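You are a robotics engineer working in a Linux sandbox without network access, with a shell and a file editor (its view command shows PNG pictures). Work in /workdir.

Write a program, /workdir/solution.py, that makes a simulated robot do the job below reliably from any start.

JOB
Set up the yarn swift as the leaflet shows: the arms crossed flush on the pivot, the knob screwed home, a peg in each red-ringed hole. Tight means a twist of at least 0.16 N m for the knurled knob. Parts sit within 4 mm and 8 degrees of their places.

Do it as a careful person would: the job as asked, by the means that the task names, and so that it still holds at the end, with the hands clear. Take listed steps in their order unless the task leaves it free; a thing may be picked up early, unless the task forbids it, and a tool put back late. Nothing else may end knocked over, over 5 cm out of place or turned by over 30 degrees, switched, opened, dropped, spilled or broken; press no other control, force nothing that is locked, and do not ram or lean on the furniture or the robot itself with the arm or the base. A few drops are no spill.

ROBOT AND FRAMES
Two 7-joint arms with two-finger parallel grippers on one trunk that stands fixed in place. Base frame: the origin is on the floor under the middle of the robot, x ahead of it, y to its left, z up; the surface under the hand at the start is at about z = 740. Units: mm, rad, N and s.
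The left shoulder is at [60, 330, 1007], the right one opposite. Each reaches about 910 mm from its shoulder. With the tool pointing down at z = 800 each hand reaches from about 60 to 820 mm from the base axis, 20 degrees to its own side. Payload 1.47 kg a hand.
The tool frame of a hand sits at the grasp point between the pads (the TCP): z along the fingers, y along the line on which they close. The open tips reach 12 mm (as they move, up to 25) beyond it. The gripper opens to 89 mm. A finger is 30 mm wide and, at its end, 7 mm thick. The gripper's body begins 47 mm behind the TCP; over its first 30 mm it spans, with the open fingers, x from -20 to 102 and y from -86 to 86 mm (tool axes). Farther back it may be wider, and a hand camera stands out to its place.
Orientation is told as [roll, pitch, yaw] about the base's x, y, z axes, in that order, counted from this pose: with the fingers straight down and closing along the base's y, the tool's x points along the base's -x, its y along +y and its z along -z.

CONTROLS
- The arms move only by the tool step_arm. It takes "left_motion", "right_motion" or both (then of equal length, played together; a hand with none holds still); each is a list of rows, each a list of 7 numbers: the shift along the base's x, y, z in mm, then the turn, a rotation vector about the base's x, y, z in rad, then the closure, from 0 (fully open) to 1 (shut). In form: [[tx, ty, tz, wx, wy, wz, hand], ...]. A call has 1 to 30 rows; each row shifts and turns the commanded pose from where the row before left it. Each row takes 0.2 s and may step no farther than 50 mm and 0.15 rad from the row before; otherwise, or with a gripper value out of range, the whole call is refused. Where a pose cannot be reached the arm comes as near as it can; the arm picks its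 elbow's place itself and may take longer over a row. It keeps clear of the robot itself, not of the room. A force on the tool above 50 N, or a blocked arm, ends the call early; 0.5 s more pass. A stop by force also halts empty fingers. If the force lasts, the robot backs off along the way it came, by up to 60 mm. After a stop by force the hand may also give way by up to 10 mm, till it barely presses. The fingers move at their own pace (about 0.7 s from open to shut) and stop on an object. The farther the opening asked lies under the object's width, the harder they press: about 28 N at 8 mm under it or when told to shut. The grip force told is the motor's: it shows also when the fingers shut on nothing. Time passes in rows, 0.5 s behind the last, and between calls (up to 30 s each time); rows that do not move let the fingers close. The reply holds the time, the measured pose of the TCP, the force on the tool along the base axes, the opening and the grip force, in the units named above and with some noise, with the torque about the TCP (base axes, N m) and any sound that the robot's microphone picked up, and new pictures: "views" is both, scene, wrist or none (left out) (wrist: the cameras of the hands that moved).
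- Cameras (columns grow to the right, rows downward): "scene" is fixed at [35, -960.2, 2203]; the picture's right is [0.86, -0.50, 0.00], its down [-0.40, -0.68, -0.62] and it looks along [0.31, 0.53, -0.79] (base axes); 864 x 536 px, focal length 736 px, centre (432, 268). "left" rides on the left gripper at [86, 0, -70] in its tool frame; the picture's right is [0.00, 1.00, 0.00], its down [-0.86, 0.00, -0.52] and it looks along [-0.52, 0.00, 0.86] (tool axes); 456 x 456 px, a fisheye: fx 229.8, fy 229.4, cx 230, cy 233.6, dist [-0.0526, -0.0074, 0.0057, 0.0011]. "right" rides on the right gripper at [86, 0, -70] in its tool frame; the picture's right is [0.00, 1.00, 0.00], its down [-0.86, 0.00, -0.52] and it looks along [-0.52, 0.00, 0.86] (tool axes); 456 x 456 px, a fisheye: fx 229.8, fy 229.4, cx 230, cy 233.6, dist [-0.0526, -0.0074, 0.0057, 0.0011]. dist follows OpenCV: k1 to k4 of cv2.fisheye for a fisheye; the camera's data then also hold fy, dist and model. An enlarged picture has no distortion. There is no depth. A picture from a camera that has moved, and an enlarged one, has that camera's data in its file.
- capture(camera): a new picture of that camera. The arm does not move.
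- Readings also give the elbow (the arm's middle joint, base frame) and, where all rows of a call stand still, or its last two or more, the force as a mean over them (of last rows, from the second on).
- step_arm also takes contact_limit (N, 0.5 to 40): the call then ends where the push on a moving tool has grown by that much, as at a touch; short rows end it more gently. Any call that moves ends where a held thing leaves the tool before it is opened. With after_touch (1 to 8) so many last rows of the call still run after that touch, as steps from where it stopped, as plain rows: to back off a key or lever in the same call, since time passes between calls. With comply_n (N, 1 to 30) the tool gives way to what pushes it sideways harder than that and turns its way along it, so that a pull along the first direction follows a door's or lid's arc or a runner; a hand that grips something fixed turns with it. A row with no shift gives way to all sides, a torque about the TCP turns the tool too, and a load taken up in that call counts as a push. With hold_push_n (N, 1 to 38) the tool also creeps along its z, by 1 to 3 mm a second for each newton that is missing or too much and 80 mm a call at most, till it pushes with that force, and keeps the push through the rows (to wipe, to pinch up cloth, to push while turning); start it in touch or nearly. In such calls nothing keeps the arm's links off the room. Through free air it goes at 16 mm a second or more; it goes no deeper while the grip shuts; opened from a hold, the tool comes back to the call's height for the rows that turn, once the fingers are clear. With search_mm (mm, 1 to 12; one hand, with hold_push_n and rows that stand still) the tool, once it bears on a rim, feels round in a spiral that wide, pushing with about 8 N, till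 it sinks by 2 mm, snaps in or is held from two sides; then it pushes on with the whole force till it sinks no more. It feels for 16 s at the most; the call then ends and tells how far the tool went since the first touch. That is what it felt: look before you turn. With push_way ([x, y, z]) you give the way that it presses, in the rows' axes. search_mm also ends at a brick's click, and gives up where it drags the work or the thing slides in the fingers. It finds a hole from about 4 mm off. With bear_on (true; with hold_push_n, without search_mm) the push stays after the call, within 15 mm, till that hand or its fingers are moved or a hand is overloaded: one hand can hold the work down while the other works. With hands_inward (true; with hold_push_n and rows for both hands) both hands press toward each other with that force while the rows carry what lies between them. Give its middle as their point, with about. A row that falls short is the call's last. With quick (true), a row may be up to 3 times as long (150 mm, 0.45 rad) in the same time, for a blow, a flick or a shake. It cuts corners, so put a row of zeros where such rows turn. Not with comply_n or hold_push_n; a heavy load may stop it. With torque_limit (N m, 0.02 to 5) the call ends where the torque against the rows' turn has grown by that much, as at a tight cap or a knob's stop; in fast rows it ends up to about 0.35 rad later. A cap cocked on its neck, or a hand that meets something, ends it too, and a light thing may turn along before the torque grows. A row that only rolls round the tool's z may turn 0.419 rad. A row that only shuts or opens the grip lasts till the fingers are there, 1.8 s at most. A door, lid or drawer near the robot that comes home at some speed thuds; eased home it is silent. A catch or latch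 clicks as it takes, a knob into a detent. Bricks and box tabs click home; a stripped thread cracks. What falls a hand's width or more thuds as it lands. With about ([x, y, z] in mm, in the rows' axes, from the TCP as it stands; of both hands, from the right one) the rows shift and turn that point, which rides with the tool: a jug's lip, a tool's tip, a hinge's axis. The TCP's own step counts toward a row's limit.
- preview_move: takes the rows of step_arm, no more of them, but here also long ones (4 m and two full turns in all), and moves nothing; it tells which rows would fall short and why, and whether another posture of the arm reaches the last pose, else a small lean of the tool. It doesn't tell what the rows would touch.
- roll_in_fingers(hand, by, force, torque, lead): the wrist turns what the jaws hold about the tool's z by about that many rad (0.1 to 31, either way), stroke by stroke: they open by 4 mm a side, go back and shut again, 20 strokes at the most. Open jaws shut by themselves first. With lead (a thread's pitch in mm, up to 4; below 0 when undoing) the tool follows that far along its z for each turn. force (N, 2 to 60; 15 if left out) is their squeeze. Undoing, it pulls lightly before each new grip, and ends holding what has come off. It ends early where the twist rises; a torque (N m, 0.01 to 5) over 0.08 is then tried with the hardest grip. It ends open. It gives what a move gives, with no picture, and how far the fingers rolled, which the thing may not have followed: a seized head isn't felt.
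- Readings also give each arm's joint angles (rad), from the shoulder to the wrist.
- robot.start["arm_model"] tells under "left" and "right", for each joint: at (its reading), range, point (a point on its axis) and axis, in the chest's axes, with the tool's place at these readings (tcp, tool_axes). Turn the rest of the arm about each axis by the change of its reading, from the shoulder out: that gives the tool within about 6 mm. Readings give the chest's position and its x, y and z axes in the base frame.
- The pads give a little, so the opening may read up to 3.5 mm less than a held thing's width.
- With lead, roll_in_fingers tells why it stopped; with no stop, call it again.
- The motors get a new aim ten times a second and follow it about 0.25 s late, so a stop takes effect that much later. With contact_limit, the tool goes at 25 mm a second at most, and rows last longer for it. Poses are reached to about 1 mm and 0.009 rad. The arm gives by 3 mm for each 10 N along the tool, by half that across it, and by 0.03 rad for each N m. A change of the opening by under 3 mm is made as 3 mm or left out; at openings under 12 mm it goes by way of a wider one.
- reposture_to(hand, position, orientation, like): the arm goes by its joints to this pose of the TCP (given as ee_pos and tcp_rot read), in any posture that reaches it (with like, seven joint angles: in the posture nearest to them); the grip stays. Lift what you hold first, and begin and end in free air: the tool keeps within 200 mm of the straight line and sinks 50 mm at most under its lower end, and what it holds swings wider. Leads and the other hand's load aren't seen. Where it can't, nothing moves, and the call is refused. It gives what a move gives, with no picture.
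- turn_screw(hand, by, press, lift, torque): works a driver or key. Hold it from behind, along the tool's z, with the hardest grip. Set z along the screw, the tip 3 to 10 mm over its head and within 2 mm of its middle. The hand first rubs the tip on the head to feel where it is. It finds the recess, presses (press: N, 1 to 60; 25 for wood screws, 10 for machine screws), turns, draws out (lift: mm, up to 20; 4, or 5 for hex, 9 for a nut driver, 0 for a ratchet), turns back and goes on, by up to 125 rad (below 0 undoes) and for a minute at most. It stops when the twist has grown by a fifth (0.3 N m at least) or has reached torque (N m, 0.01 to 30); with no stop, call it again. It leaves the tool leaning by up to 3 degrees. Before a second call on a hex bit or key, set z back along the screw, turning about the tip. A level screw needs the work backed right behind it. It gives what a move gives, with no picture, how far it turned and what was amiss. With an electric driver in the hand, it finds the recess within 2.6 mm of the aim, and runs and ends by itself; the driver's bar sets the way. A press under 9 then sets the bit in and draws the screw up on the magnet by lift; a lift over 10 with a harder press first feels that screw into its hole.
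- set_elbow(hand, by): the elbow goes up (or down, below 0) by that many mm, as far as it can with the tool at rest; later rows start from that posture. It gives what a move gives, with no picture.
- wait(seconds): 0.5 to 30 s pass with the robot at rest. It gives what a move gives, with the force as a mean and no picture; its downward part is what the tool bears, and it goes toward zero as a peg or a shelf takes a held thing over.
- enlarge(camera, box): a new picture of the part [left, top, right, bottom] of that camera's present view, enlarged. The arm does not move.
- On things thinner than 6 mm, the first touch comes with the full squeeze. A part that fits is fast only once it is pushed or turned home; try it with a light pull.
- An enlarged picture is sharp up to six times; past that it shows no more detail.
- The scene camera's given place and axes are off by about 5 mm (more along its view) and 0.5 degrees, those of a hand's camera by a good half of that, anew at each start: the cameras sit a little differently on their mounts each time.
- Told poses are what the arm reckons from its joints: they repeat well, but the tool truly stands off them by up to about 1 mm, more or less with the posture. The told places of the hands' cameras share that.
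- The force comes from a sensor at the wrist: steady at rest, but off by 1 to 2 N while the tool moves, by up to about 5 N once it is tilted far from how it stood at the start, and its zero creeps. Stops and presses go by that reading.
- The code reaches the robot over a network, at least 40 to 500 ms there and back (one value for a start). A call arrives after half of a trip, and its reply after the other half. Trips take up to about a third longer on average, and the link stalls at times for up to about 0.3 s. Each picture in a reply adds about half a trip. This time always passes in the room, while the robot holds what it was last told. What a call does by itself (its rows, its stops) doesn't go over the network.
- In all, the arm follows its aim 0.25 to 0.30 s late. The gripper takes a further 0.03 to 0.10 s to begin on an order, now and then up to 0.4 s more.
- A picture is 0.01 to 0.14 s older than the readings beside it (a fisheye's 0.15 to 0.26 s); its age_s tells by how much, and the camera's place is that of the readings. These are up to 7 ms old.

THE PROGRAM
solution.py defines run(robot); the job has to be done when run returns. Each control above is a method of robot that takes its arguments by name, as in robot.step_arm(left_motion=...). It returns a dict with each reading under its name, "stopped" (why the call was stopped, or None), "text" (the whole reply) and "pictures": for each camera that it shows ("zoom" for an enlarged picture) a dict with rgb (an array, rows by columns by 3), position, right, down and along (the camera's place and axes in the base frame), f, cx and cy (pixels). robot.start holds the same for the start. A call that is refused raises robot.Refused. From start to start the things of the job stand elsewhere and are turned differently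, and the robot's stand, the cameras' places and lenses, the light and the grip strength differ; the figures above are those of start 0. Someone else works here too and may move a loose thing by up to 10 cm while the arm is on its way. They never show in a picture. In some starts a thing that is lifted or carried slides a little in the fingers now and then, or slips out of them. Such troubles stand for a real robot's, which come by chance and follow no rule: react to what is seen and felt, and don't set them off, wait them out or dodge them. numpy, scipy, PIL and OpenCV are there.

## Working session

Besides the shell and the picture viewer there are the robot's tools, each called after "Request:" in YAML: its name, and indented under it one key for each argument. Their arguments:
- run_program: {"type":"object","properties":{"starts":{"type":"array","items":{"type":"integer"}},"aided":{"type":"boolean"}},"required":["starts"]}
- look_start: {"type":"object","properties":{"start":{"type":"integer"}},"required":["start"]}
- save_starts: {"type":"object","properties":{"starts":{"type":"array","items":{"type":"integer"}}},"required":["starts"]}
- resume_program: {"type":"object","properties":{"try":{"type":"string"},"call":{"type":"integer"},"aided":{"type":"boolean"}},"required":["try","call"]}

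Start 0 reads:
clock: 0.0
left_ee_pos: [387.6, 56.5, 1084.8]
left_tcp_rot: [-0.003, -0.002, 0.0]
left_wrist_force: [0.0, 0.0, 0.0]
left_torque: [0.0, 0.0, 0.0]
left_width: 88.9
left_gripper_force: 0.1
left_joint angles: [0.639, -0.178, 0.051, 1.895, 0.01, 1.421, -2.456]
left_elbow: [58.3, 328.1, 1304.9]
right_ee_pos: [389.6, -250.4, 1061.4]
right_tcp_rot: [-0.004, -0.004, 0.002]
right_wrist_force: [0.0, 0.0, 0.0]
right_torque: [0.0, 0.0, 0.0]
right_width: 88.9
right_gripper_force: 0.0
right_joint angles: [1.293, -0.728, -0.738, 2.196, -0.469, 1.532, -2.428]
right_elbow: [47.9, -499.2, 1252.0]
chest position: [-0.0, -0.0, 1007.0]
chest axes: [[1.0, -0.0002, 0.0], [0.0002, 1.0, 0.0], [0.0, 0.0, 1.0]]
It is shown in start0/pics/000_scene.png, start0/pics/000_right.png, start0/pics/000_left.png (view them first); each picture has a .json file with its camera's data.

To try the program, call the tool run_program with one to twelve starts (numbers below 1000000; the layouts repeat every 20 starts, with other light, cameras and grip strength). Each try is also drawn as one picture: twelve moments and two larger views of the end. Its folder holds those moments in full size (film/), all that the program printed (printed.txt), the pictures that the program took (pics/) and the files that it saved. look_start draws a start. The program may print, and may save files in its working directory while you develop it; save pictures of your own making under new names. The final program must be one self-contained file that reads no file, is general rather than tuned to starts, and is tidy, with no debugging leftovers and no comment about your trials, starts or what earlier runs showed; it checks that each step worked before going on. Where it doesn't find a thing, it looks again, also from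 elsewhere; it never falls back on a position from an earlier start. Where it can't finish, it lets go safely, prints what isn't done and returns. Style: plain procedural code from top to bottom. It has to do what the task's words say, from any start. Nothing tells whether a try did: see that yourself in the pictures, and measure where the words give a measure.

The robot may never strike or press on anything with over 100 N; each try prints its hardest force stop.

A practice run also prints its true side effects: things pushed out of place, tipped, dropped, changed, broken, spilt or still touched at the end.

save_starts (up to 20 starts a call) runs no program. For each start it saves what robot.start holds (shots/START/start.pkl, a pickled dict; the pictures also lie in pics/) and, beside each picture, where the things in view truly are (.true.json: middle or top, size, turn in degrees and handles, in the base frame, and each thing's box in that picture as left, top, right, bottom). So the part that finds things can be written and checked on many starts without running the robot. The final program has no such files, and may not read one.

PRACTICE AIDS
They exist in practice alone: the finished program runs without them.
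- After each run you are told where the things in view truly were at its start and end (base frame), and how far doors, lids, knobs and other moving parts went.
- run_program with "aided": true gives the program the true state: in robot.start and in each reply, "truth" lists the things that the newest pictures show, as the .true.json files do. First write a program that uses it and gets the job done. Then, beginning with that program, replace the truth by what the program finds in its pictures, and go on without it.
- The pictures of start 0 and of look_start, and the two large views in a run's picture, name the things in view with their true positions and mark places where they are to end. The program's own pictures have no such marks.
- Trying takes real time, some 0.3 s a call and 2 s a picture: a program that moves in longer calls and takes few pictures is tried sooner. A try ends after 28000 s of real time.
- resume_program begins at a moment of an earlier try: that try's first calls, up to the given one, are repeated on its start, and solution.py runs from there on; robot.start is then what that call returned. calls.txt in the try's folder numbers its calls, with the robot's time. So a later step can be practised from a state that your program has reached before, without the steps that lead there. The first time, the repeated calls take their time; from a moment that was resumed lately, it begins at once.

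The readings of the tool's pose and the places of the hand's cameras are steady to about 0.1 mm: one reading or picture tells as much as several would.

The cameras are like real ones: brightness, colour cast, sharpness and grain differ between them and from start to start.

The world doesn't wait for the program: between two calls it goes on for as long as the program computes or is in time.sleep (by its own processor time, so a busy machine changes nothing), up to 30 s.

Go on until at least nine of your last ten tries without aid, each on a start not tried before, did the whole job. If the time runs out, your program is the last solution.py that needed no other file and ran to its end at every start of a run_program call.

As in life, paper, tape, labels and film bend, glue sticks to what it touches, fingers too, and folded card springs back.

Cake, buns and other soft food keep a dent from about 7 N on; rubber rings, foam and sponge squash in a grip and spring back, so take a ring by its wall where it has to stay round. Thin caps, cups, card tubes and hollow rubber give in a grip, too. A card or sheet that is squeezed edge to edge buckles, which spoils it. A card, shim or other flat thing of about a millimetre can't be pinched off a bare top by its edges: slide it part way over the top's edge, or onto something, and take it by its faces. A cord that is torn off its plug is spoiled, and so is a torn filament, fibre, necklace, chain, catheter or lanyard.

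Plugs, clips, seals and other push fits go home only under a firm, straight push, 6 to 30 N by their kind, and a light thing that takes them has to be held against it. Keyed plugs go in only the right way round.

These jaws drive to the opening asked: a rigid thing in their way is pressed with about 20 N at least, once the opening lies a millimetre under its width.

```bash
cd /workdir && ls -laR . | head -50 && cat start0/pics/*.json; nproc; free -g; python3 -c "import sys, numpy, scipy, cv2; print(sys.version, numpy.__version__, scipy.__version__, cv2.__version__)"
```

```text
.:
total 16
drwxr-xr-x  4 agent agent 4096 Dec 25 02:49 .
drwxr-xr-x 22 root  root  4096 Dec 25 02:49 ..
drwxr-xr-x  2 agent agent 4096 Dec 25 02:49 pics
drwxr-xr-x  3 agent agent 4096 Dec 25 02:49 start0

./pics:
total 8
drwxr-xr-x 2 agent agent 4096 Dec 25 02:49 .
drwxr-xr-x 4 agent agent 4096 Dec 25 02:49 ..

./start0:
total 12
drwxr-xr-x 3 agent agent 4096 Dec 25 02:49 .
drwxr-xr-x 4 agent agent 4096 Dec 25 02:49 ..
drwxr-xr-x 2 agent agent 4096 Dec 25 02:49 pics

./start0/pics:
total 1200
drwxr-xr-x 2 agent agent   4096 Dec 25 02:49 .
drwxr-xr-x 3 agent agent   4096 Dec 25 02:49 ..
-rw-r--r-- 1 agent agent    269 Jan  1  1970 000_left.json
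-rw-r--r-- 1 agent agent 306290 Jan  1  1970 000_left.png
-rw-r--r-- 1 agent agent    272 Jan  1  1970 000_right.json
-rw-r--r-- 1 agent agent 263650 Jan  1  1970 000_right.png
-rw-r--r-- 1 agent agent    196 Jan  1  1970 000_scene.json
-rw-r--r-- 1 agent agent 634200 Jan  1  1970 000_scene.png
{"position": [301.4, 57.5, 1153.9], "right": [0.0006, 1.0, -0.0021], "down": [0.8555, 0.0006, 0.5178], "along": [0.5178, -0.002, -0.8555], "f": 229.8, "cx": 230.0, "cy": 233.6, "fy": 229.4, "dist": [-0.0526, -0.0074, 0.0057, 0.0011], "model": "fisheye", "age_s": 0.224}{"position": [304.1, -249.6, 1130.5], "right": [-0.0019, 1.0, -0.0023], "down": [0.8546, 0.0028, 0.5192], "along": [0.5193, -0.001, -0.8546], "f": 229.8, "cx": 230.0, "cy": 233.6, "fy": 229.4, "dist": [-0.0526, -0.0074, 0.0057, 0.0011], "model": "fisheye", "age_s": 0.248}{"position": [35.0, -960.2, 2203.0], "right": [0.8635, -0.5044, 0.0], "down": [-0.3966, -0.6789, -0.6179], "along": [0.3116, 0.5335, -0.7863], "f": 736.3, "cx": 432.0, "cy": 268.0, "age_s": 0.126}2
               total        used        free      shared  buff/cache   available
Mem:               3           0           3           0           0           3
Swap:              0           0           0
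3.13.15 (main, Aug  5 2026, 12:25:43) [GCC 15.3.0] 2.3.5 1.16.1 4.12.0
```

View /workdir/start0/pics/000_scene.png

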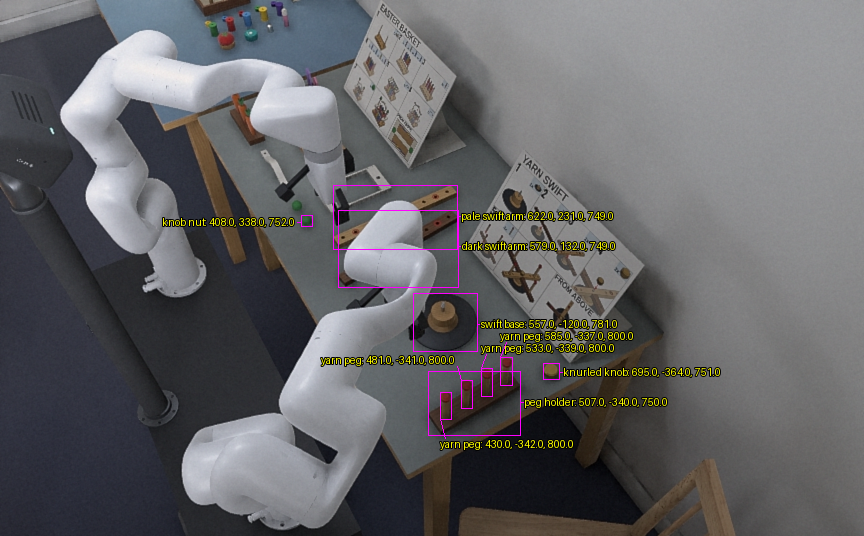

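View /workdir/start0/pics/000_right.png

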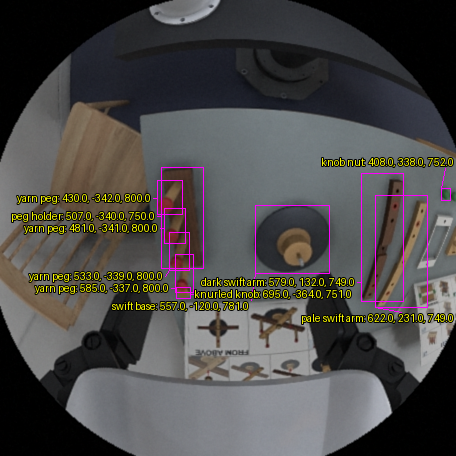

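View /workdir/start0/pics/000_left.png

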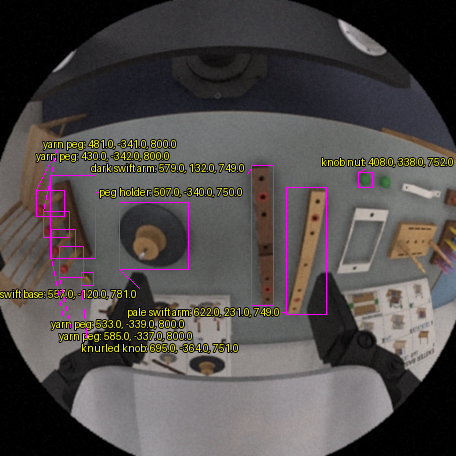

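Request:
save_starts:
  starts: [0,1,2,3,4,5,6,7,8,9,10,11,12,13,14,15,16,17,18,19]

```text
shots/0: start.pkl, pics/000_scene.true.json, pics/000_right.true.json, pics/000_left.true.json
shots/1: start.pkl, pics/000_scene.true.json, pics/000_right.true.json, pics/000_left.true.json
shots/2: start.pkl, pics/000_scene.true.json, pics/000_right.true.json, pics/000_left.true.json
shots/3: start.pkl, pics/000_scene.true.json, pics/000_right.true.json, pics/000_left.true.json
shots/4: start.pkl, pics/000_scene.true.json, pics/000_right.true.json, pics/000_left.true.json
shots/5: start.pkl, pics/000_scene.true.json, pics/000_right.true.json, pics/000_left.true.json
shots/6: start.pkl, pics/000_scene.true.json, pics/000_right.true.json, pics/000_left.true.json
shots/7: start.pkl, pics/000_scene.true.json, pics/000_right.true.json, pics/000_left.true.json
shots/8: start.pkl, pics/000_scene.true.json, pics/000_right.true.json, pics/000_left.true.json
shots/9: start.pkl, pics/000_scene.true.json, pics/000_right.true.json, pics/000_left.true.json
shots/10: start.pkl, pics/000_scene.true.json, pics/000_right.true.json, pics/000_left.true.json
shots/11: start.pkl, pics/000_scene.true.json, pics/000_right.true.json, pics/000_left.true.json
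shots/12: start.pkl, pics/000_scene.true.json, pics/000_right.true.json, pics/000_left.true.json
shots/13: start.pkl, pics/000_scene.true.json, pics/000_right.true.json, pics/000_left.true.json
shots/14: start.pkl, pics/000_scene.true.json, pics/000_right.true.json, pics/000_left.true.json
shots/15: start.pkl, pics/000_scene.true.json, pics/000_right.true.json, pics/000_left.true.json
shots/16: start.pkl, pics/000_scene.true.json, pics/000_right.true.json, pics/000_left.true.json
shots/17: start.pkl, pics/000_scene.true.json, pics/000_right.true.json, pics/000_left.true.json
shots/18: start.pkl, pics/000_scene.true.json, pics/000_right.true.json, pics/000_left.true.json
shots/19: start.pkl, pics/000_scene.true.json, pics/000_right.true.json, pics/000_left.true.json
```

```bash
cd /workdir && cat > solution.py <<'EOF'
import numpy as np, pickle
from PIL import Image
def run(robot):
    s = robot.start
    print({k:(v if k not in('pictures',) else {c:{kk:vv for kk,vv in p.items() if kk!='rgb'} for c,p in v.items()}) for k,v in s.items()})
    for box in ([465,145,650,345],[490,150,600,260],[540,200,650,310],[465,210,575,320],[520,250,630,360],[400,280,580,450],[320,170,470,300]):
        r = robot.enlarge(camera='scene', box=box)
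        print(r['text'])
        print({k:v for k,v in r['pictures']['zoom'].items() if k!='rgb'}, r['pictures']['zoom']['rgb'].shape)
    r = robot.enlarge(camera='left', box=[230,150,350,330])
    print({k:v for k,v in r['pictures']['zoom'].items() if k!='rgb'}, r['pictures']['zoom']['rgb'].shape)
    r = robot.enlarge(camera='right', box=[240,190,340,290])
    print({k:v for k,v in r['pictures']['zoom'].items() if k!='rgb'}, r['pictures']['zoom']['rgb'].shape)
EOF
```

```text
(no output)
```

Request:
run_program:
  starts: [0]
  aided: true

```text
start 0: the program ran to its end; ended at 1 s after 9 calls; force stops 0; side effects: none; picture: runs/002_start0/film.png
truly, at the start (base frame, mm): swift base middle [557.0, -120.0, 781.0], turned 3.0 degrees; dark swift arm middle [579.0, 132.0, 749.0], turned -173.0 degrees; pale swift arm middle [622.0, 231.0, 749.0], turned 1.0 degrees; yarn peg middle [430.0, -342.0, 800.0], turned -88.0 degrees; yarn peg middle [481.0, -341.0, 800.0], turned -88.0 degrees; yarn peg middle [533.0, -339.0, 800.0], turned -88.0 degrees; yarn peg middle [585.0, -337.0, 800.0], turned -88.0 degrees; knurled knob middle [695.0, -364.0, 751.0], turned 166.0 degrees; peg holder middle [507.0, -340.0, 750.0], turned -88.0 degrees; knob nut middle [408.0, 338.0, 752.0], turned -90.0 degrees
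truly, at the end (base frame, mm): swift base middle [557.0, -120.0, 781.0], turned 3.0 degrees; dark swift arm middle [579.0, 132.0, 749.0], turned -173.0 degrees; pale swift arm middle [622.0, 231.0, 749.0], turned 1.0 degrees; yarn peg middle [430.0, -342.0, 800.0], turned -88.0 degrees; yarn peg middle [481.0, -341.0, 800.0], turned -88.0 degrees; yarn peg middle [533.0, -339.0, 800.0], turned -88.0 degrees; yarn peg middle [585.0, -337.0, 800.0], turned -88.0 degrees; knurled knob middle [695.0, -364.0, 751.0], turned 166.0 degrees; peg holder middle [507.0, -340.0, 750.0], turned -88.0 degrees; knob nut middle [408.0, 338.0, 752.0], turned -90.0 degrees
[  35. , -960.2, 2203. ]), 'right': array([ 0.8635, -0.5044,  0.    ]), 'down': array([-0.3966, -0.6789, -0.6179]), 'along': array([ 0.3116,  0.5335, -0.7863]), 'f': 1973.3, 'cx': 95.7, 'cy': 329.6, 'age_s': 0.105} (536, 864, 3)
4.87 times; it has an f, cx and cy of its own
{'position': array([  35. , -960.2, 2203. ]), 'right': array([ 0.8635, -0.5044,  0.    ]), 'down': array([-0.3966, -0.6789, -0.6179]), 'along': array([ 0.3116,  0.5335, -0.7863]), 'f': 3587.9, 'cx': -118.6, 'cy': 575.0, 'age_s': 0.125} (536, 864, 3)
4.87 times; it has an f, cx and cy of its own
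{'position': array([  35. , -960.2, 2203. ]), 'right': array([ 0.8635, -0.5044,  0.    ]), 'down': array([-0.3966, -0.6789, -0.6179]), 'along': array([ 0.3116,  0.5335, -0.7863]), 'f': 3587.9, 'cx': -362.3, 'cy': 331.3, 'age_s': 0.111} (536, 864, 3)
4.87 times; it has an f, cx and cy of its own
{'position': array([  35. , -960.2, 2203. ]), 'right': array([ 0.8635, -0.5044,  0.    ]), 'down': array([-0.3966, -0.6789, -0.6179]), 'along': array([ 0.3116,  0.5335, -0.7863]), 'f': 3587.9, 'cx': 3.2, 'cy': 282.6, 'age_s': 0.107} (536, 864, 3)
4.87 times; it has an f, cx and cy of its own
{'position': array([  35. , -960.2, 2203. ]), 'right': array([ 0.8635, -0.5044,  0.    ]), 'down': array([-0.3966, -0.6789, -0.6179]), 'along': array([ 0.3116,  0.5335, -0.7863]), 'f': 3587.9, 'cx': -264.8, 'cy': 87.7, 'age_s': 0.126} (536, 864, 3)
3.15 times; it has an f, cx and cy of its own
{'position': array([  35. , -960.2, 2203. ]), 'right': array([ 0.8635, -0.5044,  0.    ]), 'down': array([-0.3966, -0.6789, -0.6179]), 'along': array([ 0.3116,  0.5335, -0.7863]), 'f': 2321.6, 'cx': 249.1, 'cy': -37.8, 'age_s': 0.102} (536, 864, 3)
4.12 times; it has an f, cx and cy of its own
{'position': array([  35. , -960.2, 2203. ]), 'right': array([ 0.8635, -0.5044,  0.    ]), 'down': array([-0.3966, -0.6789, -0.6179]), 'along': array([ 0.3116,  0.5335, -0.7863]), 'f': 3035.9, 'cx': 584.6, 'cy': 404.1, 'age_s': 0.121} (536, 864, 3)
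{'position': array([ 301.4,   57.6, 1153.9]), 'right': array([ 4.0e-04,  1.0e+00, -2.1e-03]), 'down': array([8.555e-01, 7.000e-04, 5.179e-01]), 'along': array([ 0.5179, -0.0019, -0.8555]), 'f': 478.8, 'cx': 74.5, 'cy': 208.9, 'age_s': 0.216} (456, 456, 3)
{'position': array([ 304.2, -249.6, 1130.5]), 'right': array([-0.0021,  1.    , -0.0023]), 'down': array([0.8546, 0.0031, 0.5193]), 'along': array([ 0.5193, -0.0009, -0.8546]), 'f': 915.3, 'cx': -39.9, 'cy': 197.8, 'age_s': 0.259} (456, 456, 3)
```

```bash
cd /workdir && ls -R runs/002_start0 | head -50; head -c 9000 runs/002_start0/printed.txt; cat shots/0/pics/000_scene.true.json
```

```text
runs/002_start0:
calls.txt
film
film.png
pics
printed.txt
solution.py

runs/002_start0/film:
00_0s.png
01_0s.png
02_0s.png
03_0s.png
04_0s.png
05_0s.png
06_1s.png
07_1s.png
08_1s.png
09_1s.png
10_1s.png
11_1s.png

runs/002_start0/pics:
000_left.json
000_left.png
000_right.json
000_right.png
000_scene.json
000_scene.png
001_zoom.json
001_zoom.png
002_zoom.json
002_zoom.png
003_zoom.json
003_zoom.png
004_zoom.json
004_zoom.png
005_zoom.json
005_zoom.png
006_zoom.json
006_zoom.png
007_zoom.json
007_zoom.png
008_zoom.json
008_zoom.png
009_zoom.json
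009_zoom.png
{'stopped': None, 'text': 'clock: 0.0\nleft_ee_pos: [387.6, 56.5, 1084.8]\nleft_tcp_rot: [-0.003, -0.002, 0.0]\nleft_wrist_force: [0.0, 0.0, 0.0]\nleft_torque: [0.0, 0.0, 0.0]\nleft_width: 88.9\nleft_gripper_force: 0.1\nleft_joint angles: [0.639, -0.178, 0.051, 1.895, 0.01, 1.421, -2.456]\nleft_elbow: [58.3, 328.1, 1304.9]\nright_ee_pos: [389.6, -250.4, 1061.4]\nright_tcp_rot: [-0.004, -0.004, 0.002]\nright_wrist_force: [0.0, 0.0, 0.0]\nright_torque: [0.0, 0.0, 0.0]\nright_width: 88.9\nright_gripper_force: 0.0\nright_joint angles: [1.293, -0.728, -0.738, 2.196, -0.469, 1.532, -2.428]\nright_elbow: [47.9, -499.2, 1252.0]\nchest position: [-0.0, -0.0, 1007.0]\nchest axes: [[1.0, -0.0002, 0.0], [0.0002, 1.0, 0.0], [0.0, 0.0, 1.0]]', 'clock': 0.0, 'left_ee_pos': [387.6, 56.5, 1084.8], 'left_tcp_rot': [-0.003, -0.002, 0.0], 'left_wrist_force': [0.0, 0.0, 0.0], 'left_torque': [0.0, 0.0, 0.0], 'left_width': 88.9, 'left_gripper_force': 0.1, 'left_joint angles': [0.639, -0.178, 0.051, 1.895, 0.01, 1.421, -2.456], 'left_elbow': [58.3, 328.1, 1304.9], 'right_ee_pos': [389.6, -250.4, 1061.4], 'right_tcp_rot': [-0.004, -0.004, 0.002], 'right_wrist_force': [0.0, 0.0, 0.0], 'right_torque': [0.0, 0.0, 0.0], 'right_width': 88.9, 'right_gripper_force': 0.0, 'right_joint angles': [1.293, -0.728, -0.738, 2.196, -0.469, 1.532, -2.428], 'right_elbow': [47.9, -499.2, 1252.0], 'chest position': [-0.0, -0.0, 1007.0], 'chest axes': [[1.0, -0.0002, 0.0], [0.0002, 1.0, 0.0], [0.0, 0.0, 1.0]], 'truth': [{'name': 'swift base', 'centre': [557.0, -120.0, 781.0], 'size': [164.0, 164.0, 82.0], 'yaw': 3.0, 'tilt': 0, 'foot_top_z': [740.0, 822.0]}, {'name': 'dark swift arm', 'centre': [579.0, 132.0, 749.0], 'size': [360.0, 32.0, 18.0], 'yaw': -173.0, 'tilt': 0, 'foot_top_z': [740.0, 758.0]}, {'name':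 'pale swift arm', 'centre': [622.0, 231.0, 749.0], 'size': [360.0, 32.0, 18.0], 'yaw': 1.0, 'tilt': 0, 'foot_top_z': [740.0, 758.0]}, {'name': 'yarn peg', 'centre': [430.0, -342.0, 800.0], 'size': [22.0, 22.0, 106.0], 'yaw': -88.0, 'tilt': 0, 'foot_top_z': [747.0, 853.0]}, {'name': 'yarn peg', 'centre': [481.0, -341.0, 800.0], 'size': [22.0, 22.0, 106.0], 'yaw': -88.0, 'tilt': 0, 'foot_top_z': [747.0, 853.0]}, {'name': 'yarn peg', 'centre': [533.0, -339.0, 800.0], 'size': [22.0, 22.0, 106.0], 'yaw': -88.0, 'tilt': 0, 'foot_top_z': [747.0, 853.0]}, {'name': 'yarn peg', 'centre': [585.0, -337.0, 800.0], 'size': [22.0, 22.0, 106.0], 'yaw': -88.0, 'tilt': 0, 'foot_top_z': [747.0, 853.0]}, {'name': 'knurled knob', 'centre': [695.0, -364.0, 751.0], 'size': [34.0, 34.0, 23.0], 'yaw': 166.0, 'tilt': 0, 'foot_top_z': [740.0, 763.0]}, {'name': 'peg holder', 'centre': [507.0, -340.0, 750.0], 'size': [52.0, 210.0, 20.0], 'yaw': -88.0, 'tilt': 0, 'foot_top_z': [740.0, 760.0]}, {'name': 'knob nut', 'centre': [408.0, 338.0, 752.0], 'size': [27.0, 27.0, 23.0], 'yaw': -90.0, 'tilt': 0, 'foot_top_z': [740.0, 763.0]}], 'pictures': {'scene': {'position': array([  35. , -960.2, 2203. ]), 'right': array([ 0.8635, -0.5044,  0.    ]), 'down': array([-0.3966, -0.6789, -0.6179]), 'along': array([ 0.3116,  0.5335, -0.7863]), 'f': 736.3, 'cx': 432.0, 'cy': 268.0, 'age_s': 0.126}, 'right': {'position': array([ 304.1, -249.6, 1130.5]), 'right': array([-0.0019,  1.    , -0.0023]), 'down': array([0.8546, 0.0028, 0.5192]), 'along': array([ 0.5193, -0.001 , -0.8546]), 'f': 229.8, 'cx': 230.0, 'cy': 233.6, 'fy': 229.4, 'dist': array([-0.0526, -0.0074,  0.0057,  0.0011]), 'model': 'fisheye', 'age_s': 0.248}, 'left': {'position': array([ 301.4,   57.5, 1153.9]), 'right': array([ 6.0e-04,  1.0e+00, -2.1e-03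]), 'down': array([8.555e-01, 6.000e-04, 5.178e-01]), 'along': array([ 0.5178, -0.002 , -0.8555]), 'f': 229.8, 'cx': 230.0, 'cy': 233.6, 'fy': 229.4, 'dist': array([-0.0526, -0.0074,  0.0057,  0.0011]), 'model': 'fisheye', 'age_s': 0.224}}, 'arm_model': {'left': {'at': [0.63809, -0.17802, 0.05079, 1.89543, 0.0103, 1.42105, -2.4555], 'range': [[-3.05433, 3.05433], [-2.02458, 2.05949], [-3.05433, 3.05433], [-0.05236, 3.15905], [-3.05433, 3.05433], [-1.65806, 3.10669], [-3.05433, 3.05433]], 'point': [[60.0, 330.0, 0.0], [60.0, 330.0, 0.0], [18.3, 360.9, 288.4], [58.2, 328.0, 297.7], [328.5, 105.5, 324.2], [328.5, 105.5, 324.2], [387.5, 57.1, 227.4]], 'axis': [[0.0, 0.0, -1.0], [0.5956, 0.8033, 0.0], [0.1423, -0.1055, -0.9842], [0.6349, 0.7725, 0.009], [-0.7651, 0.6271, 0.1463], [0.6338, 0.7735, -0.0012], [-0.0014, 0.0027, 1.0]], 'slides': [False, False, False, False, False, False, False], 'tcp': [387.7, 56.7, 77.6], 'tool_axes': [[-1.0, 0.0004, -0.0014], [0.0004, 1.0, -0.0027], [0.0014, -0.0027, -1.0]]}, 'right': {'at': [1.29346, -0.72833, -0.73862, 2.19528, -0.46914, 1.53327, -2.42845], 'range': [[-3.05433, 3.05433], [-2.02458, 2.05949], [-3.05433, 3.05433], [-0.05236, 3.15905], [-3.05433, 3.05433], [-1.65806, 3.10669], [-3.05433, 3.05433]], 'point': [[60.0, -330.0, 0.0], [60.0, -330.0, 0.0], [6.6, -517.6, 218.7], [48.5, -499.4, 244.5], [331.7, -299.5, 301.0], [331.7, -299.5, 301.0], [389.4, -249.9, 204.1]], 'axis': [[0.0, 0.0, 1.0], [-0.9618, 0.2738, 0.0], [-0.1822, -0.6402, 0.7463], [-0.5735, 0.6857, 0.4482], [0.7545, 0.6553, -0.0371], [-0.6558, 0.7549, -0.0041], [0.0031, -0.0028, -1.0]], 'slides': [False, False, False, False, False, False, False], 'tcp': [389.8, -250.4, 54.3], 'tool_axes': [[-1.0, -0.0022, -0.0031], [-0.0022, 1.0, -0.0028], [0.0031, -0.0028, -1.0]]}}}
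2.68 times; it has an f, cx and cy of its own
{'position': array([  35. , -960.2, 2203. ]), 'right': array([ 0.8635, -0.5044,  0.    ]), 'down': array([-0.3966, -0.6789, -0.6179]), 'along': array([ 0.3116,  0.5335, -0.7863]), 'f': 1973.3, 'cx': 95.7, 'cy': 329.6, 'age_s': 0.105} (536, 864, 3)
4.87 times; it has an f, cx and cy of its own
{'position': array([  35. , -960.2, 2203. ]), 'right': array([ 0.8635, -0.5044,  0.    ]), 'down': array([-0.3966, -0.6789, -0.6179]), 'along': array([ 0.3116,  0.5335, -0.7863]), 'f': 3587.9, 'cx': -118.6, 'cy': 575.0, 'age_s': 0.125} (536, 864, 3)
4.87 times; it has an f, cx and cy of its own
{'position': array([  35. , -960.2, 2203. ]), 'right': array([ 0.8635, -0.5044,  0.    ]), 'down': array([-0.3966, -0.6789, -0.6179]), 'along': array([ 0.3116,  0.5335, -0.7863]), 'f': 3587.9, 'cx': -362.3, 'cy': 331.3, 'age_s': 0.111} (536, 864, 3)
4.87 times; it has an f, cx and cy of its own
{'position': array([  35. , -960.2, 2203. ]), 'right': array([ 0.8635, -0.5044,  0.    ]), 'down': array([-0.3966, -0.6789, -0.6179]), 'along': array([ 0.3116,  0.5335, -0.7863]), 'f': 3587.9, 'cx': 3.2, 'cy': 282.6, 'age_s': 0.107} (536, 864, 3)
4.87 times; it has an f, cx and cy of its own
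{'position': array([  35. , -960.2, 2203. ]), 'right': array([ 0.8635, -0.5044,  0.    ]), 'down': array([-0.3966, -0.6789, -0.6179]), 'along': array([ 0.3116,  0.5335, -0.7863]), 'f': 3587.9, 'cx': -264.8, 'cy': 87.7, 'age_s': 0.126} (536, 864, 3)
3.15 times; it has an f, cx and cy of its own
{'position': array([  35. , -960.2, 2203. ]), 'right': array([ 0.8635, -0.5044,  0.    ]), 'down': array([-0.3966, -0.6789, -0.6179]), 'along': array([ 0.3116,  0.5335, -0.7863]), 'f': 2321.6, 'cx': 249.1, 'cy': -37.8, 'age_s': 0.102} (536, 864, 3)
4.12 times; it has an f, cx and cy of its own
{'position': array([  35. , -960.2, 2203. ]), 'right': array([ 0.8635, -0.5044,  0.    ]), 'down': array([-0.3966, -0.6789, -0.6179]), 'along': array([ 0.3116,  0.5335, -0.7863]), 'f': 3035.9, 'cx': 584.6, 'cy': 404.1, 'age_s': 0.121} (536, 864, 3)
{'position': array([ 301.4,   57.6, 1153.9]), 'right': array([ 4.0e-04,  1.0e+00, -2.1e-03]), 'down': array([8.555e-01, 7.000e-04, 5.179e-01]), 'along': array([ 0.5179, -0.0019, -0.8555]), 'f': 478.8, 'cx': 74.5, 'cy': 208.9, 'age_s': 0.216} (456, 456, 3)
{'position': array([ 304.2, -249.6, 1130.5]), 'right': array([-0.0021,  1.    , -0.0023]), 'down': array([0.8546, 0.0031, 0.5193]), 'along': array([ 0.5193, -0.0009, -0.8546]), 'f': 915.3, 'cx': -39.9, 'cy': 197.8, 'age_s': 0.259} (456, 456, 3)
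{"time_s": 0.0, "things": [{"name": "swift base", "centre": [557.0, -120.0, 781.0], "size": [164.0, 164.0, 82.0], "yaw": 3.0, "tilt": 0, "foot_top_z": [740.0, 822.0], "box": [413, 293, 477, 351]}, {"name": "dark swift arm", "centre": [579.0, 132.0, 749.0], "size": [360.0, 32.0, 18.0], "yaw": -173.0, "tilt": 0, "foot_top_z": [740.0, 758.0], "box": [338, 210, 458, 287]}, {"name": "pale swift arm", "centre": [622.0, 231.0, 749.0], "size": [360.0, 32.0, 18.0], "yaw": 1.0, "tilt": 0, "foot_top_z": [740.0, 758.0], "box": [333, 185, 457, 249]}, {"name": "yarn peg", "centre": [430.0, -342.0, 800.0], "size": [22.0, 22.0, 106.0], "yaw": -88.0, "tilt": 0, "foot_top_z": [747.0, 853.0], "box": [440, 392, 451, 419]}, {"name": "yarn peg", "centre": [481.0, -341.0, 800.0], "size": [22.0, 22.0, 106.0], "yaw": -88.0, "tilt": 0, "foot_top_z": [747.0, 853.0], "box": [461, 380, 472, 408]}, {"name": "yarn peg", "centre": [533.0, -339.0, 800.0], "size": [22.0, 22.0, 106.0], "yaw": -88.0, "tilt": 0, "foot_top_z": [747.0, 853.0], "box": [481, 368, 492, 396]}, {"name": "yarn peg", "centre": [585.0, -337.0, 800.0], "size": [22.0, 22.0, 106.0], "yaw": -88.0, "tilt": 0, "foot_top_z": [747.0, 853.0], "box": [500, 357, 512, 385]}, {"name": "knurled knob", "centre": [695.0, -364.0, 751.0], "size": [34.0, 34.0, 23.0], "yaw": 166.0, "tilt": 0, "foot_top_z": [740.0, 763.0], "box": [543, 363, 559, 379]}, {"name": "peg holder", "centre": [507.0, -340.0, 750.0], "size": [52.0, 210.0, 20.0], "yaw": -88.0, "tilt": 0, "foot_top_z": [740.0, 760.0], "box": [428, 371, 520, 435]}, {"name": "knob nut", "centre": [408.0, 338.0, 752.0], "size": [27.0, 27.0, 23.0], "yaw": -90.0, "tilt": 0, "foot_top_z": [740.0, 763.0], "box": [301, 215, 312, 226]}]}
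```

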